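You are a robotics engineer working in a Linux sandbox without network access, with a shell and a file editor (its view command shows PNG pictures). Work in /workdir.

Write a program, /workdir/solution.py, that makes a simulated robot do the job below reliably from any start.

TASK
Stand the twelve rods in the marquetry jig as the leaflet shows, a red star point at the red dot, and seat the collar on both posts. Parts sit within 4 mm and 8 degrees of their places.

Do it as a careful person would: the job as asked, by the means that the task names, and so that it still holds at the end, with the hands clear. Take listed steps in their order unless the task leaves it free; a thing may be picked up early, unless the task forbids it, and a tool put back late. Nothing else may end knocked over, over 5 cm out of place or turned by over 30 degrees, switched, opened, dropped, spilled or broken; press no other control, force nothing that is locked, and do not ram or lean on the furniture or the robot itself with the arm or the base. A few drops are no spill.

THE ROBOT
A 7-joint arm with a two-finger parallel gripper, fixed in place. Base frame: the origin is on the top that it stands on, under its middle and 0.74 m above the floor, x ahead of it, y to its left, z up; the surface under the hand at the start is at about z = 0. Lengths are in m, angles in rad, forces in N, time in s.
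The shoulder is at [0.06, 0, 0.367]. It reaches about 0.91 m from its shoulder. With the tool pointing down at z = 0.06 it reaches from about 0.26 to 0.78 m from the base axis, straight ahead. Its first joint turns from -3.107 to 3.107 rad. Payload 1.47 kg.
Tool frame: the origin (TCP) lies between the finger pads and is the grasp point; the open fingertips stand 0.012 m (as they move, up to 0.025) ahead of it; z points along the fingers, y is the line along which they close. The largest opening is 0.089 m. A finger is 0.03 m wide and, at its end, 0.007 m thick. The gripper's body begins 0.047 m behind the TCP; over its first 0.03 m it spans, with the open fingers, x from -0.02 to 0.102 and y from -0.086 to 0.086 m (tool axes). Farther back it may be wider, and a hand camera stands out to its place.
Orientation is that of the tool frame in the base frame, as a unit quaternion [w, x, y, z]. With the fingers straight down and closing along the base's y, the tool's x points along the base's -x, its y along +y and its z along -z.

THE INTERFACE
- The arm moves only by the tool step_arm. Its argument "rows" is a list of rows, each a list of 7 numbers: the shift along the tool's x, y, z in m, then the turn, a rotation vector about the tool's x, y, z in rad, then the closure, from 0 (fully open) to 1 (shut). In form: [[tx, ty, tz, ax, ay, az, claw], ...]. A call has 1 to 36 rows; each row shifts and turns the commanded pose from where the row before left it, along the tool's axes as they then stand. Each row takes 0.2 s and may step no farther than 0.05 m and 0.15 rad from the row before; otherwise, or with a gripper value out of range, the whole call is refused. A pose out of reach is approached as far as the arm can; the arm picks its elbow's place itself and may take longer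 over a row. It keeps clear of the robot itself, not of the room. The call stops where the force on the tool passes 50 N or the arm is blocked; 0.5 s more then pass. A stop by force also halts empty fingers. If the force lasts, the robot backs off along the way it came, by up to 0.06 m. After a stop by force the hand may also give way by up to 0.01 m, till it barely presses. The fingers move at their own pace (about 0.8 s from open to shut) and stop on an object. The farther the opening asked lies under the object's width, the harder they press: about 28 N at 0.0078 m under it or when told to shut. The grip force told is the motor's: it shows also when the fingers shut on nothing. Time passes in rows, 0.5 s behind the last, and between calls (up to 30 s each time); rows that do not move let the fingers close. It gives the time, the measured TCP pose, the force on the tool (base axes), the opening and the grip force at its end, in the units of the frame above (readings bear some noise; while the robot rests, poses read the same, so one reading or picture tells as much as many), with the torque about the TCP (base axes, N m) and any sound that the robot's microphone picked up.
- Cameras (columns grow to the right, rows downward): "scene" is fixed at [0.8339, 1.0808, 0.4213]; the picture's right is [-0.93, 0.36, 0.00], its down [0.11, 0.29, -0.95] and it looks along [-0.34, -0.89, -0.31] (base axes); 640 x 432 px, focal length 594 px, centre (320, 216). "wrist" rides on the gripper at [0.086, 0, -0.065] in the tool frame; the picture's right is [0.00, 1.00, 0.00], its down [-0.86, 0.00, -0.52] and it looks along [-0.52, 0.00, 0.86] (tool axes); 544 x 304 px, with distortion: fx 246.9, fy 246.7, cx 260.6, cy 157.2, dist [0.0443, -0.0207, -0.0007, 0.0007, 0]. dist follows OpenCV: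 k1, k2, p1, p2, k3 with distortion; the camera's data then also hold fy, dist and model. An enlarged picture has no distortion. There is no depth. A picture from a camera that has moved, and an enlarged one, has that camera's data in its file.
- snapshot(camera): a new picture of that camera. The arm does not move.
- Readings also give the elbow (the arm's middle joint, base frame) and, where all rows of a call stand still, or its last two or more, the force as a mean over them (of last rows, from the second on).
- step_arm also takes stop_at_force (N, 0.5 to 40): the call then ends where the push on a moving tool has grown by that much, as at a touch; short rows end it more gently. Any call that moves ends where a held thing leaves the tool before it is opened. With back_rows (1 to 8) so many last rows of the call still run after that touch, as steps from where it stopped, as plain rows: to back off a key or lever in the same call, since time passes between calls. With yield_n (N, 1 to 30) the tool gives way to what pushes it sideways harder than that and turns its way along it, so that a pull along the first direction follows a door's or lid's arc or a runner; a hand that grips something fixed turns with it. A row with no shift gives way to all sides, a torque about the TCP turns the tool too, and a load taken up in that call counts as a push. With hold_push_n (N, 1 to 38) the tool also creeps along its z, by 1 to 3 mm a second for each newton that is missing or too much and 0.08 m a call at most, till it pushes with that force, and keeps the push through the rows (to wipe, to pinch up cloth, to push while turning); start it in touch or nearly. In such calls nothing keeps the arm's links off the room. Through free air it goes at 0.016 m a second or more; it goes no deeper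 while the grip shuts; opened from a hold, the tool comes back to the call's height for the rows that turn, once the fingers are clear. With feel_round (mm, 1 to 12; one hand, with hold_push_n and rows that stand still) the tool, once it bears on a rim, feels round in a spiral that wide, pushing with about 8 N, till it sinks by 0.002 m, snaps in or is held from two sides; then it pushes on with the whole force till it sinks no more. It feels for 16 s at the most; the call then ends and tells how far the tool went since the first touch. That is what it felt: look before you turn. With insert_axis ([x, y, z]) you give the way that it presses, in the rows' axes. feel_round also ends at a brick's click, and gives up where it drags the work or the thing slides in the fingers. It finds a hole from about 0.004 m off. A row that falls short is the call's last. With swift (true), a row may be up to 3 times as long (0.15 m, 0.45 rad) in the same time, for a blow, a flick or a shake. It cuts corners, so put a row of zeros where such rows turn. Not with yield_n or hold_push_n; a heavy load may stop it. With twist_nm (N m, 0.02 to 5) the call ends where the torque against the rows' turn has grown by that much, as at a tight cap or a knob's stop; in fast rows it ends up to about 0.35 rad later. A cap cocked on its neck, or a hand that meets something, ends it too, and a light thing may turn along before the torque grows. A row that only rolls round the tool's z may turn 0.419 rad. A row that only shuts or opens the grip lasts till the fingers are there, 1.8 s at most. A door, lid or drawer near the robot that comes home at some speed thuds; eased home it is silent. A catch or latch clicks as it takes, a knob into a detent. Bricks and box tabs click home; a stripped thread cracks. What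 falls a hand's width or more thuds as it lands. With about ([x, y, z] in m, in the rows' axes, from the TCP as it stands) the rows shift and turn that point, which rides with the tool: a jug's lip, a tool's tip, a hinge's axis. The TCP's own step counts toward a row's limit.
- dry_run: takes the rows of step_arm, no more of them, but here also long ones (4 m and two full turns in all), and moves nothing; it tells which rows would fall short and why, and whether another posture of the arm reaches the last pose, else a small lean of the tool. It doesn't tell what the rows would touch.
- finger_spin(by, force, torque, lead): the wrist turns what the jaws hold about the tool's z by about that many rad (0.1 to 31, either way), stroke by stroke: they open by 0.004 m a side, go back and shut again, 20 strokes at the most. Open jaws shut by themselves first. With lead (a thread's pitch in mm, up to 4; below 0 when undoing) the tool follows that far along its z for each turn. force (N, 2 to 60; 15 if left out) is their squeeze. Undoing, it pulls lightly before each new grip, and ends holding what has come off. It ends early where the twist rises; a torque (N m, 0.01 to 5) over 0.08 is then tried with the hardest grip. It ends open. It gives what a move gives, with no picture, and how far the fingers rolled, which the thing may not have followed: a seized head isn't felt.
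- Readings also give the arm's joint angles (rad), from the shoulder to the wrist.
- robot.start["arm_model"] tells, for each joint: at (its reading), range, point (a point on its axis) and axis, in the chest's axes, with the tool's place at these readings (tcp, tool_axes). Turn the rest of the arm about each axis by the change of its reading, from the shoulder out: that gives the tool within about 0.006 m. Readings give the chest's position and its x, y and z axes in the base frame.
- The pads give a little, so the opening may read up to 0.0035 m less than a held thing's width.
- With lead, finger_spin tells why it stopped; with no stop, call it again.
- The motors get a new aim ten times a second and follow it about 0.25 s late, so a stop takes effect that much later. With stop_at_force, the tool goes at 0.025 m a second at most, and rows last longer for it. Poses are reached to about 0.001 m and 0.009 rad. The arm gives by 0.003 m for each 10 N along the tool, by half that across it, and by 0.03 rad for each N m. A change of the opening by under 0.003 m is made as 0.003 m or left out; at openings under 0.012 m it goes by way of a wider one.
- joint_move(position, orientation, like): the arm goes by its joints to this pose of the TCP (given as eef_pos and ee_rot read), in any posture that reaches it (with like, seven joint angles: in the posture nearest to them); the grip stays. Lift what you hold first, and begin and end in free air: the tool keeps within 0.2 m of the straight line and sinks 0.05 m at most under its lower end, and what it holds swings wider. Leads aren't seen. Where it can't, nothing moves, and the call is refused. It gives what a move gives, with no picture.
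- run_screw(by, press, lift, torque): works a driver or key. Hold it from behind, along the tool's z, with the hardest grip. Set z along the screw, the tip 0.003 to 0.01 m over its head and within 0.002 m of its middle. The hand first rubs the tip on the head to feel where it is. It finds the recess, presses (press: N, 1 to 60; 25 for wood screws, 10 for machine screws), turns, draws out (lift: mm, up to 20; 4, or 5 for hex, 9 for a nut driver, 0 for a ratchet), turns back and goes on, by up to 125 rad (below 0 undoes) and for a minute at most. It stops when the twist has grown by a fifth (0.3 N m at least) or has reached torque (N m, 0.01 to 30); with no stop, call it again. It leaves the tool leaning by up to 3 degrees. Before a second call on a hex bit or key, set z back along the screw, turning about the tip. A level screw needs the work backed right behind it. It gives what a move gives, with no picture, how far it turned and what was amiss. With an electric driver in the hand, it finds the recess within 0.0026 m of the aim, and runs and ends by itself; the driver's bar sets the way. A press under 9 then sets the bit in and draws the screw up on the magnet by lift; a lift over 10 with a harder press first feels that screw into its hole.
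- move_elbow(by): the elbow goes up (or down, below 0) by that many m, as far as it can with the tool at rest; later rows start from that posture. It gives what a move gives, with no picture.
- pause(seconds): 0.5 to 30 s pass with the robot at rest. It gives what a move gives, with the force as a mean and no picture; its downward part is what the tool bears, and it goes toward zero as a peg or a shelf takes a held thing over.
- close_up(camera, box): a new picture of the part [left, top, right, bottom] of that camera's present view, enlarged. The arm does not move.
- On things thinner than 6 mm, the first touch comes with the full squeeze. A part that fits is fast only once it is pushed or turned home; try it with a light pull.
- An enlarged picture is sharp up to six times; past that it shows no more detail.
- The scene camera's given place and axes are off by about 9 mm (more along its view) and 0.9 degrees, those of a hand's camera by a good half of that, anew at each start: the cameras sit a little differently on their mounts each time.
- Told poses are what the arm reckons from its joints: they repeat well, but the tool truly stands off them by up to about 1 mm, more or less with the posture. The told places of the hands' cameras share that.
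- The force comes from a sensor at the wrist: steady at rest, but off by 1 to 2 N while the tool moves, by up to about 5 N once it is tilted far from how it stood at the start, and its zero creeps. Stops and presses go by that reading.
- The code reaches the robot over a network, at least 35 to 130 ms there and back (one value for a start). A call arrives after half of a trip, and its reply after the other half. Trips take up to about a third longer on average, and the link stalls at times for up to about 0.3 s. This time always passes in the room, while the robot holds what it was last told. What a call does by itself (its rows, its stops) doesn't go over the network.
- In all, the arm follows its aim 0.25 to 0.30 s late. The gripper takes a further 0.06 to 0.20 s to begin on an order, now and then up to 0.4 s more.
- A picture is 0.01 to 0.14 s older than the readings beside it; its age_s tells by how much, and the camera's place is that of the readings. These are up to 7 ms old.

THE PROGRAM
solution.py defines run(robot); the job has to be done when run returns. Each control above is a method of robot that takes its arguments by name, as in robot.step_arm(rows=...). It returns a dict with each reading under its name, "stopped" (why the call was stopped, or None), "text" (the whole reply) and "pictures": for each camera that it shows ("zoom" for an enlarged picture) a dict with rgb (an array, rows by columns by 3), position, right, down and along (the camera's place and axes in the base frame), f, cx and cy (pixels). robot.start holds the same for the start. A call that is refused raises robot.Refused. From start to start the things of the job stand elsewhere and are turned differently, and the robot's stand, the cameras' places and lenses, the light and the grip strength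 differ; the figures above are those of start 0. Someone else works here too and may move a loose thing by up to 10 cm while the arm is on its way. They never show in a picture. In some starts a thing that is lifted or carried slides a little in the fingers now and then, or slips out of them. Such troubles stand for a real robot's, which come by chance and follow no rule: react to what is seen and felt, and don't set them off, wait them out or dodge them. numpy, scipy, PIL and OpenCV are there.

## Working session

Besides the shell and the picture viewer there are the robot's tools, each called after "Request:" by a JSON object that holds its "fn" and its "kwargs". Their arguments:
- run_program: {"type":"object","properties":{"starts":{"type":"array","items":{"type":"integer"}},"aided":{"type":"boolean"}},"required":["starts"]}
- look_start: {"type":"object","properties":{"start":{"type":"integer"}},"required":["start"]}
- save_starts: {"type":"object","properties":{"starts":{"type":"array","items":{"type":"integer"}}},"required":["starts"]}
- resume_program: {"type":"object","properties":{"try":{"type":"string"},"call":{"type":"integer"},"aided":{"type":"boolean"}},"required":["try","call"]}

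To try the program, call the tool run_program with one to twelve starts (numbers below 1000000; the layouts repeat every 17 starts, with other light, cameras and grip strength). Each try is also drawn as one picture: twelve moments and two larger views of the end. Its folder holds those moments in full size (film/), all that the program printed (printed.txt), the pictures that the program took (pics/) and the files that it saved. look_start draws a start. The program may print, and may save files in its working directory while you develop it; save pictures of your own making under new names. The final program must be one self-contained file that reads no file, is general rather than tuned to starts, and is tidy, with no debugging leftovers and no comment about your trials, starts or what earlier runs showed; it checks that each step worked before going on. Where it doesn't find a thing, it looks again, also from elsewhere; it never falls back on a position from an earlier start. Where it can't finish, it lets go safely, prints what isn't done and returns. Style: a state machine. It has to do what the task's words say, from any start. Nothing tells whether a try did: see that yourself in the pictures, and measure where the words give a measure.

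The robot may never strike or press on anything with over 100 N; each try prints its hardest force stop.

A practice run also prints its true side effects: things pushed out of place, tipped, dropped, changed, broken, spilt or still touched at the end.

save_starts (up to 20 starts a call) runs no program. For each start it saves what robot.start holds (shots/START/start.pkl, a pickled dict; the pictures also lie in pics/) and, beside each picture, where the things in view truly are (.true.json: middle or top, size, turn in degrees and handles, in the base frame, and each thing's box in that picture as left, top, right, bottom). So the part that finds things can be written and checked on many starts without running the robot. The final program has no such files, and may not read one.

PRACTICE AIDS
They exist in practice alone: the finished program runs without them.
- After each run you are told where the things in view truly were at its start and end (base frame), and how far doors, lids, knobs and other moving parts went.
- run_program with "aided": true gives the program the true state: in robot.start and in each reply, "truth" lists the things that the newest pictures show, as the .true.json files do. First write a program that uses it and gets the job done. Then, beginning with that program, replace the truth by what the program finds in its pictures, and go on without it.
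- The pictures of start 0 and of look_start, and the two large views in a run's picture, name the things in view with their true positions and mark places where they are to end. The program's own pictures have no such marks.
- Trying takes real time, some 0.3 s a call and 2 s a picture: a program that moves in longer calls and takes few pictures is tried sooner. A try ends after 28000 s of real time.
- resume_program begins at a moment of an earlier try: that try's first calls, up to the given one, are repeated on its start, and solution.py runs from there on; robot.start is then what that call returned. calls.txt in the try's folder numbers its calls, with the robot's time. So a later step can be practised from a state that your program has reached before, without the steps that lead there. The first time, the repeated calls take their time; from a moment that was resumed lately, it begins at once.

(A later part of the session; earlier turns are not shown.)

```bash
cd /workdir; cat src/80_job.py; for f in mk.sh debug.py hooks.py off.py mkres.py; do echo "## $f"; cat dev/$f; done; ls -la runs/015_start2 runs/015_start4 runs/011_start0
```

```text
# ---------------------------------------------------------------- the job

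class Job:
    """The state machine: each state is a method that returns the next state."""

    def __init__(self, robot):
        self.arm = Arm(robot)
        self.kinematics = self.arm.kinematics
        self.camera, self.pilot = Camera(self.arm), Pilot(self.arm)
        self.bench = self.move = None
        self.views = []
        self.setbacks, self.laden = 0, False

    def run(self):
        state = self.survey
        while state is not None:
            try:
                state = state()
            except Trouble as trouble:
                print(f"Setback: {trouble}.")
                self.setbacks += 1
                state = self.recover if self.setbacks < 14 and self.bench else None

    # -- looking

    def look_round(self, position, rolls, surroundings):
        """Pictures all round from one place, the wrist turning under it."""
        views, side = [], np.sign(self.arm.posture[6]) or 1
        for roll in rolls:
            self.pilot.travel(hand_down(position, self.kinematics.azimuth(position) - side * roll), surroundings)
            views.append(self.camera.look())
        return views

    def look_at(self, points, distance, roll, pitch=0.0):
        """A picture of the points from about that distance, with about that roll of the wrist."""
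        middle, surroundings = points.mean(0), self.bench.surroundings()
        for farther, turn, lean in product((0, 0.05, 0.12), (0, 0.5, -0.5, 1.2, -1.2), (pitch, 0.4, -0.3)):
            pose = hand_down(middle, self.kinematics.azimuth(middle) - roll - turn, lean)
            pose = pose @ frame(-carry(self.camera.on_tool, np.array([[0, 0, distance + farther]]))[0])
            (posture,), (reachable,) = self.kinematics.solve(pose)
            if reachable and surroundings.room(posture, boxes_of(self.arm.gap)) > 0.03:
                self.pilot.travel(pose, surroundings)
                return self.camera.look(points)
        raise Trouble("there is no place to look from")

    # -- states

    def survey(self):
        """Find the mat, the jig and the leaflet from high above the table."""
        above = np.r_[self.arm.pose[:2, 3], 0.52]
        self.arm.slide(raised(self.arm.pose, max(0, 0.4 - self.arm.pose[2, 3])), step=0.04)
        self.views = self.look_round(above, (2.4, 0.8, -0.8, -2.4),
                                     Surroundings(self.kinematics, [Part(STAND, BLACK, np.eye(4))]))
        self.camera.learn_light(self.views)
        jig, jig_score = search_table(self.views, JIG_MARKS, (0.2, 0), 0.7, 6 * MM, np.arange(0, 180, 5) * DEG)
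        leaflet, leaflet_score = search_table(self.views, LEAFLET_MARKS, jig[:2, 3], 0.6, 8 * MM,
                                              np.arange(0, 360, 3) * DEG)
        if min(jig_score, leaflet_score) < 0.5:
            raise Trouble("the jig and the leaflet are not both in view")
        self.bench = Bench(self.kinematics, find_mat(self.views), jig, leaflet)
        return self.calibrate

    def calibrate(self):
        """Measure the jig and the camera's mount."""
        jig, side = self.bench.jig, np.sign(self.arm.posture[6])
        views = [self.look_at(carry(jig.pose, 1.15 * JIG.corners), distance, side * roll, pitch * DEG)
                 for roll, distance, pitch in ((2.4, 0.42, -12), (1.2, 0.29, 0), (0, 0.38, 15), (-1.2, 0.28, 0),
                                               (-2.4, 0.32, 0))]
        pose, self.camera.mount, support = calibrate(views, jig.pose)
        if support < 0.6:
            raise Trouble("the jig's edges do not fit the pictures")
        jig.pose = face_the_dot(views, pose)
        return self.search

    def search(self):
        """Find the loose parts from above the jig."""
        bench = self.bench
        views = self.look_round(bench.jig.pose[:3, 3] + (0, 0, 0.4), (2.5, 1.25, 0, -1.25, -2.5), bench.surroundings())
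        views, self.views = views + self.views, []
        if bench.spots is None:
            bench.map_spots(views)
        bench.leaflet.pose, _ = search_table(views, LEAFLET_MARKS, bench.leaflet.pose[:2, 3], 0.03, 3 * MM,
                                             yaw_of(bench.leaflet.pose) + np.arange(-4, 5) * DEG)
        bench.find_collar(views, bench.jig.pose[:2, 3], 0.65)
        bench.review(views)
        return self.choose

    def choose(self):
        """Plan the next move toward filling the next slot."""
        bench = self.bench
        slot = bench.next_slot()
        if slot is None:
            return self.finish
        parts = [part for part in bench.loose if part.colour == SLOTS[slot][0]]
        if not parts or any(bench.missing(colour) > 0 for colour in COLOUR_NAMES):
            self.setbacks += 2
            raise Trouble("a part is not where it was")
        parts.sort(key=lambda part: apart(part.pose, bench.jig.pose))
        self.move = self.straight_move(parts, slot) or self.staging_move(parts)
        if self.move is None:
            self.setbacks += 6
            raise Trouble("no part can be gripped")
        return self.approach

    def slot_goals(self, slot):
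        return self.bench.slot_pose(slot) @ (COLLAR_TURNS if SLOTS[slot][0] == BLACK else ROD_TURNS)

    def mat_goals(self, part, stances):
        return np.array([flat(*place[:2], yaw * DEG) @ stance for place in self.bench.free_places(part, 2)
                         for yaw in range(0, 360, 45) for stance in stances])

    def straight_move(self, parts, slot):
        """A move that takes one of the parts straight to the slot."""
        for part in parts:
            surroundings = self.bench.surroundings(part)
            for grip in TOP_GRIPS if part.shape is ROD else [TAB_GRIP]:
                move = best_move(surroundings, part, grip, slot, self.slot_goals(slot))
                if move:
                    return move
        return None

    def staging_move(self, parts):
        """A move that stands one of the rods where it is easy to take, or at least lays it there."""
        for grips, stances in ((SIDE_GRIPS, UPRIGHT @ ROD_TURNS[::2]), ([END_GRIP], LYING @ LYING_TURNS)):
            for part in parts:
                surroundings, goals = self.bench.surroundings(part), self.mat_goals(part, stances)
                move = easiest(best_move(surroundings, part, grip, None, goals) for grip in grips)
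                if move:
                    return move
        return None

    def sight(self, part):
        """Measure a loose part from where the hand is; tell whether it is still where it was."""
        bench, before = self.bench, part.pose
        view = self.camera.look(carry(before, part.shape.corners + 0.02 * np.sign(part.shape.corners)))
        if part.shape is ROD:
            bench.review([view])
        if part not in bench.loose:
            return False
        part.pose, support = measure([view], part.shape, part.pose, LEVEL * (3 * MM, 3 * MM, 0, 0, 0, 5 * DEG),
                                     (4, 2, 1, 0.7) if part.shape is COLLAR else (1.5, 1, 0.7), bench.screens(part))
        self.note("sight", part, support)
        return support > 0.4 and apart(part.pose, before) < 8 * MM

    def note(self, *things):
        pass

    def approach(self):
        """Bring the open fingers over the part, measuring it on the way."""
        arm, move = self.arm, self.move
        arm.set_gap(move.grip.opening)
        self.pilot.travel(way_out(move.pick, ENTRY), self.bench.surroundings())
        if not self.sight(move.part):
            return self.choose
        top = carry(move.part.pose, move.part.shape.corners)[:, 2].max()
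        if not arm.slide(way_out(move.pick, top + 0.012 - floor_room(move.pick, boxes_of(arm.gap))), force=8):
            raise Trouble("the hand met something")
        if not self.sight(move.part):
            arm.slide(way_out(arm.aim, 0.06))
            return self.choose
        return self.take

    def take(self):
        """Grip the part and lift it."""
        arm, move = self.arm, self.move
        if not arm.slide(move.pick, step=5 * MM, force=5):
            raise Trouble("the fingers met something")
        arm.set_gap(move.grip.width - 10 * MM)
        if not self.holds():
            raise Trouble("the grip missed")
        self.bench.loose.remove(move.part)
        self.tries, self.laden = 0, True
        arm.slide(way_out(move.pick, self.carry_height(move.part.pose)))
        return self.bring

    def carry_height(self, pose):
        """How far above that pose the part is carried."""
        shape = self.move.part.shape
        return max(0.03, CARRY + (0.025 if shape is COLLAR else 0) - carry(pose, shape.corners)[:, 2].min())

    def holds(self):
        return -4 * MM < self.arm.gap - self.move.grip.width < 2 * MM

    def gauge(self):
        """Measure how the part sits in the fingers, and the jig beside it; tell whether the part has shifted."""
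        bench, move = self.bench, self.move
        part, before = move.part, inverse(move.grasp)
        part.pose = self.arm.pose @ before
        points = carry(part.pose, part.shape.corners + 0.01 * np.sign(part.shape.corners))
        view = self.camera.look(points if move.slot is None else np.vstack([points, carry(bench.jig.pose, level(hexagon(75), 20))]))
        guesses = [before]
        if part.shape is ROD:
            score = outline_score([view], [rod_values(view, part.colour, bench.screens())])
            guesses.append(climb(lambda poses: score(view.tool @ poses), before @ frame(np.zeros((4, 3))),
                                 np.array([8 * MM, 0, 8 * MM, 0, 15 * DEG, 0]))[0])
        spread = np.array([2 * MM, 0.5 * MM, 1 * MM, 0.5 * DEG, 2 * DEG, 1 * DEG])
        fits = [measure([view], part.shape, view.tool @ guess, spread, (3, 2, 1, 0.7), axes=view.tool) for guess in guesses]
        part.pose, support = fits[-1] if fits[-1][1] > fits[0][1] + 0.1 else fits[0]
        self.note("gauge", part.pose, support)
        if support < 0.4:
            raise Trouble("the part is not to be seen in the fingers")
        move.grasp = inverse(part.pose) @ view.tool
        self.correction = np.eye(4) if move.slot is None else bench.anchor(view, [part])
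        change = move.grasp @ before
        return np.linalg.norm(change[:3, 3]) > 2.5 * MM or np.linalg.norm(turn_of(change)) > 3 * DEG

    def reroute(self, keep_goal=True):
        """Find a goal for the part as it now sits in the fingers: the old one if possible, else one on the mat."""
        move, surroundings = self.move, self.bench.surroundings()
        stances = [UPRIGHT @ ROD_TURNS[::2], LYING @ LYING_TURNS] if move.part.shape is ROD else [np.eye(4)[None]]
        options = [(None, self.mat_goals(move.part, stance)) for stance in stances]
        if keep_goal:
            options.insert(0, (move.slot, [move.goal]))
        for slot, goals in options:
            self.move = best_delivery(surroundings, move.part, move.grip, slot, [move.grasp], [0], goals) or move
            if self.move is not move:
                return self.bring
        raise Trouble("there is no place for the part")

    def bring(self):
        """Carry the part to above its goal."""
        move = self.move
        if not self.holds():
            raise Trouble("the part slipped out")
        load = carry(inverse(move.grasp), move.part.shape.corners)
        self.pilot.travel(raised(move.goal @ move.grasp, self.carry_height(move.goal)), self.bench.surroundings(), load)
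        if not self.holds():
            raise Trouble("the part slipped out")
        return self.reroute() if self.gauge() else self.set_down

    def set_down(self):
        """Line the part up just above its goal, lower it and let go."""
        arm, move = self.arm, self.move
        bottom = carry(move.goal, move.part.shape.corners)[:, 2].min()
        rim = ROD_TOPS - bottom if move.slot is not None else 0

        def lower(height, step, force=None):
            arrived = arm.slide(inverse(self.correction) @ raised(move.goal @ move.grasp, height), step, force)
            if not self.holds():
                raise Trouble("the part slipped out")
            return arrived

        lower(rim + 8 * MM, 0.015)
        if self.gauge():
            lower(self.carry_height(move.goal), 0.02)
            return self.reroute()
        lower(rim + 3 * MM, 3 * MM)
        if move.slot is not None:
            lower(rim - 6 * MM, 2 * MM, 10) and lower(move.lift, 4 * MM, 12)
        else:
            lower(0, 2 * MM, 5)
        short = arm.pose[2, 3] - (inverse(self.correction) @ move.release)[2, 3]
        self.note("lowered", short < 2.5 * MM, inverse(self.correction) @ move.release)
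        if short > 2.5 * MM:
            self.tries += 1
            lower(self.carry_height(move.goal), 0.01)
            return self.reroute(keep_goal=self.tries < 3)
        arm.set_gap(move.grip.width + RELEASE_PLAY)
        move.part.pose, self.laden = move.goal, False
        if move.slot is None:
            self.bench.loose.append(move.part)
        else:
            self.bench.seated[move.slot] = move.part
        start = arm.aim
        arm.slide(way_out(start, 0.015), step=5 * MM)
        arm.slide(way_out(start, ENTRY - move.lift))
        return self.choose if move.slot is None else self.check

    def check(self):
        """See that the part sits in its slot."""
        bench, part = self.bench, self.move.part
        view = self.camera.look(carry(bench.jig.pose, np.vstack([JIG.corners, level(hexagon(50), 62)])))
        bench.anchor(view)
        pose, support = measure([view], part.shape, part.pose, LEVEL * (2 * MM, 2 * MM, 0, 0, 0, 3 * DEG),
                                (2.5, 1.5, 1, 0.7), bench.things(part))
        local = inverse(bench.jig.pose)
        self.note("check", Part(part.shape, part.colour, pose), round(support, 2), "off slot", np.round(((local @ pose)[:2, 3] - (local @ part.pose)[:2, 3]) * 1e3, 1), round(wrap(yaw_of(pose) - yaw_of(part.pose)) / DEG, 1))
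        return self.choose

    def recover(self):
        """Let go, draw the hand up and look at everything anew."""
        arm = self.arm
        if self.laden and self.holds():
            return self.reroute(keep_goal=False)
        self.laden = False
        if self.move:
            arm.set_gap(max(arm.gap + RELEASE_PLAY, self.move.grip.opening))
        arm.slide(way_out(arm.aim, max(0, 0.17 - arm.pose[2, 3])), step=0.01)
        return self.search

    def finish(self):
        points = carry(self.bench.jig.pose, JIG.corners)
        for roll in (1.5, -1.5):
            self.look_at(points, 0.3, roll)
        print("Done.")


def run(robot):
    Job(robot).run()
## mk.sh
cd /workdir
if [ "$1" = clean ]; then cat src/*.py > solution.py; else cat src/*.py dev/hooks.py dev/debug.py > solution.py; fi
python3 -c "import time;t=time.time();import solution;print('import ok',round(time.time()-t,1))"
## debug.py


# ---- development only: record pictures and truth
import pickle as _pickle, time as _time, traceback as _tb
_LOG = []
class _Spy:
    def __init__(s, robot):
        s._r = robot; s.start = robot.start; s.Refused = robot.Refused; s.last = robot.start; s.n = 0; s.truth = robot.start.get('truth')
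        _LOG.append(dict(tag='start', start={k: v for k, v in robot.start.items() if k != 'pictures'}, pic=robot.start['pictures'].get('scene'), wrist=robot.start['pictures'].get('wrist')))
    def __getattr__(s, name):
        def call(**k):
            s.n += 1
            try:
                r = getattr(s._r, name)(**k)
            except s.Refused as e:
                print(f'   [{s.n}] {name} refused: {e}'); raise
            if 'eef_pos' in r: s.last = r
            if r.get('truth'): s.truth = r['truth']
            if r.get('stopped'): print(f'   [{s.n}] {name} stopped: {r["stopped"][:110]} F {r.get("contact_force")}')
            for key in r:
                if 'sound' in key or 'heard' in key: print(f'   [{s.n}] {key}: {r[key]}')
            for cam, pic in r.get('pictures', {}).items():
                import sys
                f = sys._getframe(1); names = []
                while f and len(names) < 5:
                    names.append(f.f_code.co_name); f = f.f_back
                _LOG.append(dict(tag=f'{s.n}:' + '/'.join(names[1:4]), n=s.n, pic=pic, truth=r.get('truth'), world=globals().get('_world', lambda: None)(), last={k: v for k, v in s.last.items() if k not in ('pictures', 'truth', 'text', 'arm_model')}))
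            return r
        return call
_run = run
def run(robot):
    global SPY
    SPY = _Spy(robot); t = _time.time(); c = _time.process_time()
    try:
        _run(SPY)
    except Exception:
        print(_tb.format_exc())
    finally:
        _pickle.dump(_LOG, open('log.pkl', 'wb'))
        print(f'real {_time.time() - t:.0f} s, cpu {_time.process_time() - c:.0f} s')
## hooks.py

# ---- development only: print what the states do
def _truth_near(pose, name):
    T = [t for t in (SPY.truth or []) if name in t['name']]
    return min(T, key=lambda t: np.linalg.norm(np.array(t['centre']) - pose[:3, 3]), default=None)
def _diff(part, pose):
    t = _truth_near(pose, COLOUR_NAMES.get(part.colour, 'collar'))
    if t is None: return 'no truth'
    c = pose[:3, 3] + (pose[:3, 2] * 0.0065 if part.shape is COLLAR else 0)
    return f"truth-own {np.round((np.array(t['centre']) - c) * 1e3, 1)} yaw {wrap(t['yaw'] * DEG - yaw_of(pose), np.pi) / DEG:.1f} tilt {t['tilt']}"
def _note(self, what, *a):
    m = self.move
    if what == 'sight':
        print(f'   [{SPY.n}|{len(_LOG) - 1}] sight sup {a[1]:.2f}', _diff(a[0], a[0].pose))
    elif what == 'gauge':
        new = inverse(self.arm.pose) @ a[0]; old = inverse(m.grasp)
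        print(f'   [{SPY.n}|{len(_LOG) - 1}] gauge sup {a[1]:.2f} shift {np.round((new[:3, 3] - old[:3, 3]) * 1e3, 1)} turn {np.round(turn_of(new @ inverse(old)) / DEG, 1)} gap {self.arm.gap}', _diff(m.part, a[0]))
    elif what == 'lowered':
        print(f'   [{SPY.n}] lowered {a[0]} off {np.round((self.arm.pose[:3, 3] - a[1][:3, 3]) * 1e3, 1)} F {self.arm.reading["contact_force"]}')
    elif what == 'check':
        print(f'   [{SPY.n}|{len(_LOG) - 1}] check', _diff(a[0], a[0].pose), *a[2:])
    else:
        print(f'   [{SPY.n}|{len(_LOG) - 1}]', what, *a)
Job.note = _note
def _wrap_state(name):
    f = getattr(Job, name)
    def g(self):
        global JOB
        JOB = self
        r = f(self); m = self.move
        if name == 'choose' and r.__name__ == 'approach':
            p = m.part.pose @ m.grasp
            print(f'[{SPY.n}] t={SPY.last["time"]:.0f} slot {m.slot} {COLOUR_NAMES.get(m.part.colour, "collar")} at {np.round(m.part.pose[:3, 3], 3)} tilt {tilt_of(m.part.pose) / DEG:.0f} -> {np.round(m.goal[:3, 3], 3)} w {m.grip.width * 1e3:.0f}/{m.grip.opening * 1e3:.0f} lean {tilt_of(p) / DEG:.0f}/{tilt_of(m.goal @ m.grasp) / DEG:.0f} effort {m.effort:.1f}')
        elif name in ('survey', 'calibrate', 'search'):
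            b = self.bench
            print(f'[{SPY.n}] {name}: jig {np.round(b.jig.pose[:2, 3], 4)} {yaw_of(b.jig.pose) / DEG:.2f} mount {np.round(self.camera.mount[:3, 3] * 1e3, 1)} missing', [b.missing(c) for c in (BROWN, RED, YELLOW, BLACK)])
        return r
    g.__name__ = name
    setattr(Job, name, g)
for _n in ('survey', 'calibrate', 'search', 'choose'): _wrap_state(_n)
def _world():
    j = globals().get('JOB')
    if not j or not j.bench: return None
    b = j.bench; m = j.move
    return dict(mount=j.camera.mount, mat=j.camera.mat, sides=b.mat, jig=b.jig.pose, leaflet=b.leaflet.pose, loose=[(p.colour, p.pose) for p in b.loose], seated={k: (p.colour, p.pose) for k, p in b.seated.items()},
                move=m and dict(colour=m.part.colour, pose=m.part.pose, grasp=m.grasp, goal=m.goal, slot=m.slot, width=m.grip.width))
## off.py
"""offline helpers: load a log and rebuild views"""
import pickle,glob,sys,time,types,numpy as np,cv2
np.set_printoptions(precision=3,suppress=True,linewidth=170)
src=''.join(open(f).read() for f in sorted(glob.glob('/workdir/src/*.py')))
open('/workdir/dev/_s.py','w').write(src)
sys.path.insert(0,'/workdir/dev')
from _s import *
class Log:
        s.path=path
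        s.L=pickle.load(open(path+'/log.pkl','rb'));st=dict(s.L[0]['start'])
        st['pictures']={'wrist':s.L[0].get('wrist') or pickle.load(open('/workdir/shots/0/start.pkl','rb'))['pictures']['wrist']}
        s.robot=types.SimpleNamespace(start=st);s.arm=Arm(s.robot);s.cam=Camera(s.arm)
    def view(s,i):
        l=s.L[i];return View(s.cam,l['pic'],tool_pose(l['last']),l['last']['finger_gap'])
    def truth(s,idx):
        out={}
        for i in idx:
            for t in s.L[i]['truth'] or []: out[(t['name'],tuple(t['centre']))]=t
        return list(out.values())
PAL=np.array([[60,140,60],[200,200,200],[0,0,0],[20,70,130],[0,0,255],[0,230,255],[255,0,255],[255,128,0]],np.uint8)
def tile(ims,nc,path='/workdir/dev/z.png',k=1):
    ims=[cv2.resize(i,(544,307)) if i.shape[:2]!=(307,544) else i for i in ims]
    while len(ims)%nc: ims.append(ims[0]*0)
    cv2.imwrite(path,cv2.resize(np.vstack([np.hstack(ims[i:i+nc]) for i in range(0,len(ims),nc)]),None,fx=k,fy=k,interpolation=cv2.INTER_AREA))
def bgr(v): return np.ascontiguousarray(v.rgb[...,::-1].astype(np.uint8))
def draw(im,v,shape,pose,col=(255,0,0)):
    for b in shape.blocks:
        cv2.polylines(im,[cv2.convexHull((np.clip(v.project(carry(pose,b)),-2e3,2e3)*8).round().astype(np.int32))],True,col,1,cv2.LINE_AA,3)
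    return im
def world(g,i):
    w=g.L[i]['world'];g.cam.mount=w['mount'];g.cam.mat=w['mat']
    b=Bench(g.arm.kinematics,w['sides'],w['jig'],w['leaflet'])
    mk=lambda c,p:Part(COLLAR if c==BLACK else ROD,c,p)
    b.loose=[mk(*x) for x in w['loose']];b.seated={k:mk(*x) for k,x in w['seated'].items()}
    b.spots=table_grid(w['jig'][:2,3],0.64,4*MM)
    return b,w['move']
def dots(im,v,shape,pose,col=(255,0,0)):
    for q in v.project(carry(pose,shape.edges[0][~shape.hides(shape.edges[0],(inverse(pose)@v.pose)[:3,3],-3e-4)])): cv2.circle(im,tuple((q*8).round().astype(int).clip(-9999,9999).tolist()),5,col,-1,cv2.LINE_AA,3)
    return im
## mkres.py
"""python3 dev/mkres.py RUN LOGINDEX STATE : append a resume stub to solution.py (debug build)"""
import pickle,sys,base64,zlib
L=pickle.load(open(f'/workdir/runs/{sys.argv[1]}/log.pkl','rb'));i=int(sys.argv[2])
w=L[0]['wrist'];import numpy as np
st=dict(L[0]['start']);st.pop('truth',None);st['pictures']={'wrist':{**w,'rgb':np.zeros_like(w['rgb'])}}
blob=base64.b64encode(zlib.compress(pickle.dumps((st,L[i]['world'])))).decode()
print('resume at call',L[i]['n'],L[i]['tag'])
open('/workdir/solution.py','a').write(f'''
import base64 as _b64, zlib as _zl
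_ST, _W = _pickle.loads(_zl.decompress(_b64.b64decode("{blob}")))
def _run(robot):
    global JOB
    now = robot.last; robot.start = _ST
    _LOG[0] = dict(tag='start', start={{k: v for k, v in _ST.items() if k != 'pictures'}}, wrist=_ST['pictures']['wrist'])
    JOB = j = Job(robot); w = _W
    j.arm.reading = robot.pause(seconds=0.5); j.arm.aim = j.arm.pose; j.arm.closure = 1 - j.arm.gap / FULL_GAP
    j.camera.mount, j.camera.mat = w['mount'], w['mat']
    j.bench = b = Bench(j.kinematics, w['sides'], w['jig'], w['leaflet'])
    mk = lambda c, p: Part(COLLAR if c == BLACK else ROD, c, p)
    b.loose = [mk(*x) for x in w['loose']]; b.seated = {{k: mk(*x) for k, x in w['seated'].items()}}
    j.survey = getattr(j, "{sys.argv[3]}")
    j.run()
''')
runs/011_start0:
total 9380
drwxr-xr-x  2 agent agent    4096 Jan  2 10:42 .
drwxr-xr-x 27 agent agent    4096 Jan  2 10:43 ..
-rw-r--r--  1 agent agent     584 Jan  1  1970 calls.txt
-rw-r--r--  1 agent agent 1151889 Jan  1  1970 film.png
-rw-r--r--  1 agent agent 8386578 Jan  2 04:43 log.pkl
-rw-r--r--  1 agent agent     117 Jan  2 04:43 printed.txt
-rw-r--r--  1 agent agent   43321 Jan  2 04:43 solution.py

runs/015_start2:
total 1376
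drwxr-xr-x  2 agent agent    4096 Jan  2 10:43 .
drwxr-xr-x 27 agent agent    4096 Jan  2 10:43 ..
-rw-r--r--  1 agent agent    9052 Jan  1  1970 calls.txt
-rw-r--r--  1 agent agent 1294452 Jan  1  1970 film.png
-rw-r--r--  1 agent agent   13271 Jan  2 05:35 printed.txt
-rw-r--r--  1 agent agent   73621 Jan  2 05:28 solution.py

runs/015_start4:
total 2248
drwxr-xr-x  2 agent agent    4096 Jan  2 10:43 .
drwxr-xr-x 27 agent agent    4096 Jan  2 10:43 ..
-rw-r--r--  1 agent agent  439986 Jan  1  1970 calls.txt
-rw-r--r--  1 agent agent 1123726 Jan  1  1970 film.png
-rw-r--r--  1 agent agent  649170 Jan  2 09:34 printed.txt
-rw-r--r--  1 agent agent   73621 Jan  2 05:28 solution.py
```

```bash
cd /workdir; find . -name log.pkl | xargs ls -la; df -h . | tail -1; nproc; free -g; cat runs/015_start2/printed.txt | cut -c1-170
```

```text
-rw-r--r-- 1 agent agent  9431338 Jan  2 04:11 ./runs/003_start0/log.pkl
-rw-r--r-- 1 agent agent  4871673 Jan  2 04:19 ./runs/004_start0/log.pkl
-rw-r--r-- 1 agent agent  3009494 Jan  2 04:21 ./runs/005_start0/log.pkl
-rw-r--r-- 1 agent agent    43000 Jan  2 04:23 ./runs/006_start0/log.pkl
-rw-r--r-- 1 agent agent    43000 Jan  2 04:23 ./runs/006_start13/log.pkl
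-rw-r--r-- 1 agent agent  7684376 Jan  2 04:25 ./runs/007_start0/log.pkl
-rw-r--r-- 1 agent agent  3352651 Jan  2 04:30 ./runs/009_start15/log.pkl
-rw-r--r-- 1 agent agent  2849379 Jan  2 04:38 ./runs/010_start2/log.pkl
-rw-r--r-- 1 agent agent  2848705 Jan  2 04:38 ./runs/010_start5/log.pkl
-rw-r--r-- 1 agent agent  2849114 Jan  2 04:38 ./runs/010_start6/log.pkl
-rw-r--r-- 1 agent agent  2849383 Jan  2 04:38 ./runs/010_start9/log.pkl
-rw-r--r-- 1 agent agent  8386578 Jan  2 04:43 ./runs/011_start0/log.pkl
-rw-r--r-- 1 agent agent  8386733 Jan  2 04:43 ./runs/011_start13/log.pkl
-rw-r--r-- 1 agent agent  8386730 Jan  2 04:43 ./runs/011_start2/log.pkl
-rw-r--r-- 1 agent agent  8385225 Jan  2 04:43 ./runs/011_start5/log.pkl
-rw-r--r-- 1 agent agent  8386014 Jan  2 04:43 ./runs/011_start6/log.pkl
-rw-r--r-- 1 agent agent 13437142 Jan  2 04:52 ./runs/012_start0/log.pkl
-rw-r--r-- 1 agent agent 25545236 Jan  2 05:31 ./runs/015_start1/log.pkl
-rw-r--r-- 1 agent agent 18478783 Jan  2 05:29 ./runs/015_start3/log.pkl
/dev/vda        252G  1.6G   80G   2% /
2
               total        used        free      shared  buff/cache   available
Mem:               3           0           3           0           0           3
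Swap:              0           0           0
[9] survey: jig [ 0.452 -0.264] 0.00 mount [0. 0. 0.] missing [6, 3, 3, 1]
[20] calibrate: jig [ 0.4505 -0.2649] 0.39 mount [-1.6  1.9  2.2] missing [6, 3, 3, 1]
[30] search: jig [ 0.4505 -0.2649] 0.39 mount [-1.6  1.9  2.2] missing [0, 0, 0, 0]
[30] t=36 slot 0 brown at [ 0.476 -0.393  0.025] tilt 0 -> [ 0.472 -0.301  0.037] w 24/40 lean 0/0 effort 0.0
   [33|15] sight sup 0.92 truth-own [-0.7 -0.   0. ] yaw -0.4 tilt 0
   [35|16] sight sup 0.89 truth-own [-1.   0.3  0. ] yaw -0.1 tilt 0
   [40|17] gauge sup 0.77 shift [-0.6 -0.3  0.6] turn [-0.   0.2 -0.2] gap 0.0235 truth-own [-1.5  0.1 -0.1] yaw -0.5 tilt 0
   [42|18] gauge sup 0.77 shift [0.1 0.  0.1] turn [-0.   0.1  0.2] gap 0.0235 truth-own [-2.1  0.8  0.3] yaw -0.3 tilt 1
   [45] lowered True off [ 0.3 -0.1  0. ] F [-0.1, -0.1, -0.5]
   [49|19] check truth-own [-1.  -0.6 -0. ] yaw -1.2 tilt 0 off slot [-0.8 -0.3] 1.8
[49] t=73 slot 1 brown at [ 0.313 -0.107  0.025] tilt 0 -> [ 0.43  -0.301  0.037] w 24/40 lean 0/0 effort 0.2
   [52|20] sight sup 0.86 truth-own [ 0.1 -0.9  0. ] yaw -0.0 tilt 0
   [54|21] sight sup 0.89 truth-own [ 0.6 -1.1  0. ] yaw 0.0 tilt 0
   [60|22] gauge sup 0.67 shift [0.6 0.  0.9] turn [ 0.1  2.1 -0.3] gap 0.0235 truth-own [-0.2 -0.  -3.2] yaw 0.5 tilt 1
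   [62|23] gauge sup 0.66 shift [ 0.6 -0.3  0.4] turn [ 0.2  0.1 -0.2] gap 0.0235 truth-own [-0.5  0.1 -2.9] yaw 0.1 tilt 1
   [65] lowered True off [ 0.2 -0.2  2. ] F [0.2, 0.1, 3.6]
   [69|24] check truth-own [-1.5 -0.5 -0. ] yaw -0.7 tilt 0 off slot [ 1.7 -0.1] 0.3
[69] t=102 slot 2 brown at [ 0.674 -0.247  0.025] tilt 0 -> [ 0.409 -0.265  0.037] w 24/40 lean 0/0 effort 0.4
   [72|25] sight sup 0.93 truth-own [-1.  -0.2  0. ] yaw -0.6 tilt 0
   [74|26] sight sup 0.84 truth-own [-1.4  0.   0. ] yaw -0.7 tilt 0
   [77] step_arm stopped: stopped in row 5: the held thing left the tool; the commanded pose is now the measured one F [0.0, -0.1, -0.6]
Setback: the part slipped out.
[90] search: jig [ 0.4505 -0.2649] 0.39 mount [-1.6  1.9  2.2] missing [0, 0, 0, 0]
[90] t=129 slot 2 brown at [ 0.672 -0.247  0.025] tilt 0 -> [ 0.409 -0.265  0.037] w 24/40 lean 0/0 effort 0.4
   [94|32] sight sup 0.85 truth-own [-1.8  0.8  0. ] yaw -0.4 tilt 0
   [96|33] sight sup 0.82 truth-own [-2.   0.7  0. ] yaw -0.3 tilt 0
   [102|34] gauge sup 0.81 shift [-0.2 -0.  -0.4] turn [-0.1 -0.5  0.3] gap 0.0235 truth-own [-0.4  1.1 -0.4] yaw 1.0 tilt 1
   [104|35] gauge sup 0.83 shift [ 0.3 -0.2  0.1] turn [-0.1 -0.   0. ] gap 0.0235 truth-own [-0.4  0.4 -0.5] yaw 0.5 tilt 1
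   [107] lowered True off [-0.5 -0.1  0.6] F [0.6, -0.3, -0.4]
   [111|36] check truth-own [-0.1  0.6 -0. ] yaw 1.2 tilt 0 off slot [-0.4 -0.4] -0.6
[111] t=167 slot 3 brown at [ 0.184 -0.324  0.025] tilt 0 -> [ 0.493 -0.265  0.037] w 24/40 lean 0/0 effort 0.3
   [114|37] sight sup 0.92 truth-own [-0.9  0.6  0. ] yaw 0.1 tilt 0
   [116|38] sight sup 0.78 truth-own [-0.7  0.8  0. ] yaw 0.0 tilt 0
   [123|39] gauge sup 0.83 shift [0.6 0.1 0.2] turn [-0.1  0.1  0.1] gap 0.0235 truth-own [-0.8 -0.8 -0.2] yaw 0.4 tilt 1
   [125|40] gauge sup 0.80 shift [ 1.  -0.2 -1. ] turn [-0.2  1.5  0.9] gap 0.0235 truth-own [-0.7  0.2 -0.3] yaw 0.3 tilt 1
   [128] lowered True off [-0.4  0.1  0.9] F [-4.0, -0.2, 4.1]
   [132|41] check truth-own [-0.4 -0.1 -0. ] yaw -1.0 tilt 0 off slot [-0.1  0.8] 1.6
[132] t=201 slot None brown at [ 0.222 -0.104  0.025] tilt 0 -> [ 0.431 -0.085  0.025] w 24/40 lean 15/15 effort 0.1
   [136|42] sight sup 0.79 truth-own [ 0.2 -0.9  0. ] yaw -0.5 tilt 0
   [138|43] sight sup 0.88 truth-own [ 1.  -0.5  0. ] yaw -0.4 tilt 0
   [144|44] gauge sup 0.77 shift [ 0.3 -0.6 -1.6] turn [-0.1 -1.  -0. ] gap 0.0235 truth-own [-0.2 -1.  -0.6] yaw -0.2 tilt 0
   [146|45] gauge sup 0.84 shift [-0.  -0.1  0.5] turn [-0.1  0.5  0.4] gap 0.0235 truth-own [-0.6 -0.2 -0.7] yaw 0.5 tilt 1
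   [148] lowered True off [ 0.1 -0.2  0.8] F [-0.8, -0.3, 1.1]
[151] t=227 slot 4 brown at [ 0.431 -0.085  0.025] tilt 0 -> [ 0.471 -0.228  0.037] w 24/40 lean 0/0 effort 0.1
   [154|46] sight sup 0.90 truth-own [-1.   0.6  0. ] yaw -0.3 tilt 0
   [156|47] sight sup 0.90 truth-own [-1.1  0.8  0. ] yaw -0.4 tilt 0
   [161|48] gauge sup 0.77 shift [-0.5 -0.8  0.4] turn [-0.1  0.4 -0.1] gap 0.0235 truth-own [ 0.  -1.6  0.6] yaw -0.5 tilt 0
   [163|49] gauge sup 0.76 shift [ 1.5 -0.3 -0.9] turn [-0.1  1.4  0.6] gap 0.0235 truth-own [-0.6 -0.5 -0.1] yaw 0.1 tilt 0
   [166] lowered True off [-0.4 -0.2  0.4] F [0.1, -1.8, 0.2]
   [170|50] check truth-own [-0.2 -0.1 -0. ] yaw -0.2 tilt 0 off slot [-1.   0.5] 0.8
[170] t=257 slot None brown at [ 0.758 -0.342  0.025] tilt 0 -> [ 0.611 -0.105  0.025] w 24/40 lean 15/15 effort 0.1
   [174|51] sight sup 0.83 truth-own [-0.6 -1.   0. ] yaw -0.2 tilt 0
   [176|52] sight sup 0.87 truth-own [-0.3 -1.3  0. ] yaw -0.2 tilt 0
   [182|53] gauge sup 0.98 shift [-0.5 -0.6 -0.2] turn [-0.3  0.4 -0.2] gap 0.0235 truth-own [-0.7  1.1 -0.1] yaw -1.1 tilt 1
   [184|54] gauge sup 0.98 shift [0.5 0.3 0.3] turn [-0.4 -0.1  0.1] gap 0.0235 truth-own [-1.1  0.8 -0.1] yaw -0.8 tilt 1
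   [186] lowered True off [0.2 0.1 0.7] F [0.0, 0.0, -0.7]
[189] t=285 slot 5 brown at [ 0.611 -0.105  0.025] tilt 0 -> [ 0.429 -0.229  0.037] w 24/40 lean 0/0 effort 1.9
   [192|55] sight sup 0.86 truth-own [-0.  -0.4  0. ] yaw -0.9 tilt 0
   [194|56] sight sup 0.85 truth-own [ 0.9 -0.2  0. ] yaw -0.7 tilt 0
   [200|57] gauge sup 0.82 shift [ 0.2 -0.1  0.8] turn [-0.3 -0.2  0.3] gap 0.0235 truth-own [-0.  -0.3  0.4] yaw 0.2 tilt 1
   [202|58] gauge sup 0.85 shift [-0.5 -0.  -0.2] turn [-0.1 -0.1  0.1] gap 0.0235 truth-own [ 0.2 -0.1  0.7] yaw 0.7 tilt 1
   [205] lowered True off [ 0.3  0.2 -0.4] F [0.0, 0.2, -0.5]
   [209|59] check truth-own [ 1.1 -0.3 -0. ] yaw 1.1 tilt 0 off slot [-0.4  0. ] -0.5
[209] t=312 slot 6 red at [ 0.597 -0.284  0.025] tilt 0 -> [ 0.45  -0.241  0.037] w 24/40 lean 0/0 effort 3.9
   [212|60] sight sup 0.93 truth-own [-1.7 -0.4  0. ] yaw -0.9 tilt 0
   [214|61] sight sup 0.98 truth-own [-1.7 -1.   0. ] yaw -0.6 tilt 0
   [219|62] gauge sup 0.79 shift [ 0.7 -0.3  0.1] turn [-0.1  0.5  0. ] gap 0.0235 truth-own [-0.6  0.3 -0.2] yaw -0.6 tilt 1
   [221|63] gauge sup 0.79 shift [ 0.1 -0.3 -0.2] turn [-0.   0.1 -0.1] gap 0.0235 truth-own [-1.4 -0.1 -0.3] yaw -0.6 tilt 1
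   [224] lowered True off [ 0.4  0.2 -0.5] F [0.2, 0.3, -0.8]
   [228|64] check truth-own [-0.5  0.  -0. ] yaw -0.4 tilt 0 off slot [0.2 0.6] -0.0
[228] t=338 slot 7 red at [ 0.256 -0.296  0.025] tilt 0 -> [ 0.43  -0.277  0.037] w 24/40 lean 0/0 effort 3.9
   [231|65] sight sup 0.84 truth-own [-1.3 -0.6  0. ] yaw -0.1 tilt 0
   [233|66] sight sup 0.77 truth-own [-1.3 -0.7  0. ] yaw 0.1 tilt 0
   [239|67] gauge sup 0.75 shift [ 0.1 -0.7  0.3] turn [-0.3  1.  -0.2] gap 0.0235 truth-own [ 0.1 -0.4 -0.3] yaw -0.7 tilt 1
   [241|68] gauge sup 0.90 shift [ 0.7  0.4 -0.3] turn [-0.2 -0.3 -0. ] gap 0.0235 truth-own [ 0.5 -0.8 -0.5] yaw -0.6 tilt 1
   [244] lowered True off [-0.1  0.3 -0.4] F [-0.1, 0.3, -0.5]
   [248|69] check truth-own [-0.8 -0.2 -0. ] yaw 0.7 tilt 0 off slot [1.2 0.4] -2.1
[248] t=363 slot 8 red at [ 0.681 -0.328  0.025] tilt 0 -> [ 0.472 -0.277  0.037] w 24/40 lean 0/0 effort 3.9
   [251|70] sight sup 0.88 truth-own [-1.1 -1.   0. ] yaw -0.2 tilt 0
   [253|71] sight sup 0.89 truth-own [-1.2 -1.7  0. ] yaw 0.0 tilt 0
   [259|72] gauge sup 0.77 shift [-0.2 -0.2  0.1] turn [-0.1  0.2 -0.1] gap 0.0235 truth-own [ 0.3  0.7 -0. ] yaw -0.5 tilt 0
   [261|73] gauge sup 0.78 shift [-0.  -0.1 -0.3] turn [-0.1  0.  -0.1] gap 0.0235 truth-own [ 0.2  1.1 -0.3] yaw -0.4 tilt 1
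   [264] lowered True off [-0.1 -0.   0. ] F [0.1, 0.5, -0.5]
   [268|74] check truth-own [-0.2 -0.5 -0. ] yaw -0.2 tilt 0 off slot [ 0.6 -0.5] -0.2
[268] t=393 slot None yellow at [ 0.177 -0.172  0.025] tilt 0 -> [ 0.251 -0.325  0.025] w 24/40 lean 15/15 effort 0.1
   [272|75] sight sup 0.98 truth-own [ 0.7 -1.2  0. ] yaw -0.1 tilt 0
   [274|76] sight sup 0.90 truth-own [ 1.  -0.9  0. ] yaw 0.0 tilt 0
   [280|77] gauge sup 0.81 shift [ 0.4 -0.1 -1.1] turn [ 0.  -1.1 -0.3] gap 0.0235 truth-own [-0.1 -0.  -1. ] yaw -0.5 tilt 0
   [282|78] gauge sup 0.97 shift [-0.1  0.1 -0.4] turn [ 0.1 -0.3 -0.2] gap 0.0235 truth-own [-0.7  0.2 -1.5] yaw -1.2 tilt 1
   [284] lowered True off [ 0.4 -0.1  1.4] F [-0.3, 1.0, 2.7]
[287] t=420 slot 9 yellow at [ 0.251 -0.325  0.025] tilt 0 -> [ 0.471 -0.253  0.037] w 24/40 lean 0/0 effort 3.9
   [290|79] sight sup 0.92 truth-own [-1.1  0.8  0. ] yaw -1.0 tilt 0
   [292|80] sight sup 0.86 truth-own [-1.2  1.   0. ] yaw -0.9 tilt 0
   [298|81] gauge sup 0.82 shift [-0.1 -0.3  0.2] turn [ 0.1  0.6 -0.3] gap 0.0235 truth-own [-0.9  0.  -0.4] yaw 0.1 tilt 0
   [300|82] gauge sup 0.77 shift [-0.1 -0.5 -0.5] turn [-0.1  0.1 -0.3] gap 0.0235 truth-own [-0.9  0.7 -0.2] yaw -0.7 tilt 1
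   [303] lowered True off [ 0.9 -0.3 -0.2] F [0.4, -0.2, -0.7]
   [307|83] check truth-own [-0.3 -0.2 -0. ] yaw -3.0 tilt 0 off slot [-1.2 -0.1] 2.6
[307] t=448 slot None yellow at [ 0.093 -0.227  0.025] tilt 0 -> [ 0.251 -0.325  0.025] w 24/40 lean 15/15 effort 0.1
   [311|84] sight sup 0.87 truth-own [ 0.5 -0.9  0. ] yaw -0.5 tilt 0
   [313|85] sight sup 0.83 truth-own [ 1. -1.  0.] yaw -0.5 tilt 0
   [319|86] gauge sup 0.80 shift [ 0.8 -0.3 -1. ] turn [ 0.1 -1.1 -0.1] gap 0.0235 truth-own [-0.4  0.8 -1.9] yaw 0.8 tilt 0
   [321|87] gauge sup 0.79 shift [ 0.2 -0.  -0.6] turn [0.1 0.  0.1] gap 0.0235 truth-own [ 0.3  1.2 -1.6] yaw 0.2 tilt 1
   [323] step_arm stopped: stopped in row 2: the force on the tool changed by as much as was asked; the commanded pose now lies on the ro F [0.3, 0.2, -0.1]
   [323] lowered True off [-0.7 -0.3  2.3] F [0.3, 0.2, -0.1]
[326] t=478 slot 10 yellow at [ 0.251 -0.325  0.025] tilt 0 -> [ 0.429 -0.253  0.037] w 24/40 lean 0/0 effort 3.9
   [329|88] sight sup 0.94 truth-own [-0.9  0.4  0. ] yaw -0.8 tilt 0
   [331|89] sight sup 0.86 truth-own [-1.   0.4  0. ] yaw -0.8 tilt 0
   [337|90] gauge sup 0.82 shift [ 0.  -0.7  0.3] turn [ 0.   0.6 -0.2] gap 0.0235 truth-own [-0.4 -0.5 -0.6] yaw -0.5 tilt 0
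   [339|91] gauge sup 0.90 shift [0.2 0.1 0. ] turn [-0.2 -0.1 -0.4] gap 0.0235 truth-own [-0.5 -0.8 -0.3] yaw -0.7 tilt 0
   [342] lowered True off [-0.  -0.1 -0.5] F [0.3, 0.1, -0.7]
   [346|92] check truth-own [-1.2 -0.2 -0. ] yaw -2.6 tilt 0 off slot [0.7 0.2] 1.2
[346] t=504 slot None yellow at [ 0.883 -0.168  0.025] tilt 0 -> [ 0.611 -0.105  0.025] w 24/40 lean 30/30 effort 1.1
   [350|93] sight sup 0.99 truth-own [-0.3 -0.8  0. ] yaw 0.1 tilt 0
   [352|94] sight sup 0.99 truth-own [-0.1 -1.2  0. ] yaw 0.0 tilt 0
   [358|95] gauge sup 1.00 shift [-0.9 -0.4 -0.1] turn [-0.3 -0.2 -0.6] gap 0.0235 truth-own [-1.8  0.2  0.6] yaw -0.5 tilt 1
   [360|96] gauge sup 1.00 shift [ 0.3  0.  -0.1] turn [-0.1 -0.   0.1] gap 0.0235 truth-own [-1.6  0.   0.7] yaw -0.0 tilt 0
   [362] lowered True off [-0.2 -0.3  0.8] F [0.3, 0.0, -1.1]
[365] t=534 slot 11 yellow at [ 0.611 -0.105  0.025] tilt 0 -> [ 0.451 -0.289  0.037] w 24/40 lean 0/0 effort 3.9
   [368|97] sight sup 0.87 truth-own [-1.   0.6  0. ] yaw -0.3 tilt 0
   [370|98] sight sup 0.86 truth-own [-1.2  0.7  0. ] yaw -0.2 tilt 0
   [376|99] gauge sup 0.69 shift [ 2.3 -0.4  0.1] turn [0.  2.8 0.8] gap 0.0235 truth-own [ 0.2 -1.3 -5.6] yaw 0.3 tilt 1
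   [378|100] gauge sup 0.84 shift [ 0.2 -0.1  0.6] turn [ 0.3 -1.5 -0. ] gap 0.0235 truth-own [-0.5 -2.7 -4.2] yaw 0.8 tilt 3
   [380] step_arm stopped: stopped in row 5: the force on the tool changed by as much as was asked; the commanded pose now lies on the ro F [0.9, -0.3, 0.4]
   [380] lowered False off [ 1.3  0.2 39.7] F [0.9, -0.3, 0.4]
   [383|101] gauge sup 0.77 shift [-0.1 -0.6  0.3] turn [ 0.2 -3.4  0.1] gap 0.024 truth-own [-0.4 -1.6 -3.4] yaw 0.7 tilt 3
   [385|102] gauge sup 0.72 shift [-0.1 -0.2  0.5] turn [ 0.3  0.1 -0.2] gap 0.024 truth-own [-0.3 -2.  -2.9] yaw 0.4 tilt 2
   [387|103] gauge sup 0.72 shift [-0.3 -0.   0.6] turn [ 0.2  0.3 -0.4] gap 0.024 truth-own [-0.5 -1.3 -2.6] yaw 0.0 tilt 2
   [389] step_arm stopped: stopped in row 5: the force on the tool changed by as much as was asked; the commanded pose now lies on the ro F [0.7, 0.0, 0.2]
   [389] lowered False off [ 1.4 -0.8 37.2] F [0.7, 0.0, 0.2]
   [392|104] gauge sup 0.88 shift [-0.7  0.2  1. ] turn [ 0.2  0.4 -0.7] gap 0.024 truth-own [-0.4 -1.2 -1.3] yaw -1.2 tilt 2
   [394|105] gauge sup 0.83 shift [-0.5  0.1  0.8] turn [ 0.1  0.3 -0.7] gap 0.024 truth-own [ 0.6 -0.1 -0.9] yaw -1.9 tilt 1
   [397] lowered True off [ 0.2 -0.4 -0.5] F [0.2, -0.1, -1.2]
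   [401|106] check truth-own [-1.  -0.2 -0. ] yaw -0.9 tilt 0 off slot [-0.7  0.4] -1.5
[401] t=577 slot 12 collar at [ 0.157 -0.457  0.   ] tilt 0 -> [ 0.451 -0.265  0.038] w 24/38 lean 0/0 effort 0.5
   [405|107] sight sup 0.95 truth-own [-0.4 -1.5  0.5] yaw -0.5 tilt 0
   [407|108] sight sup 0.95 truth-own [-0.4 -1.7  0.5] yaw -0.6 tilt 0
   [418|109] gauge sup 0.99 shift [ 0.3 -0.5 -0.8] turn [ 0.   0.3 -0.1] gap 0.024 truth-own [-1.1  0.5 -0.3] yaw -0.6 tilt 0
   [420|110] gauge sup 0.99 shift [-0.2 -0.2 -0.5] turn [-0.   0.1  0. ] gap 0.024 truth-own [-1.1  1.4 -0.8] yaw -0.5 tilt 0
   [423] lowered True off [ 0.4 -0.3  0.5] F [0.4, 0.4, -1.1]
   [427|111] check truth-own [-0.8 -0.6  0.5] yaw -0.5 tilt 0 off slot [ 0.3 -0.4] 0.1
Done.
real 386 s, cpu 42 s
```

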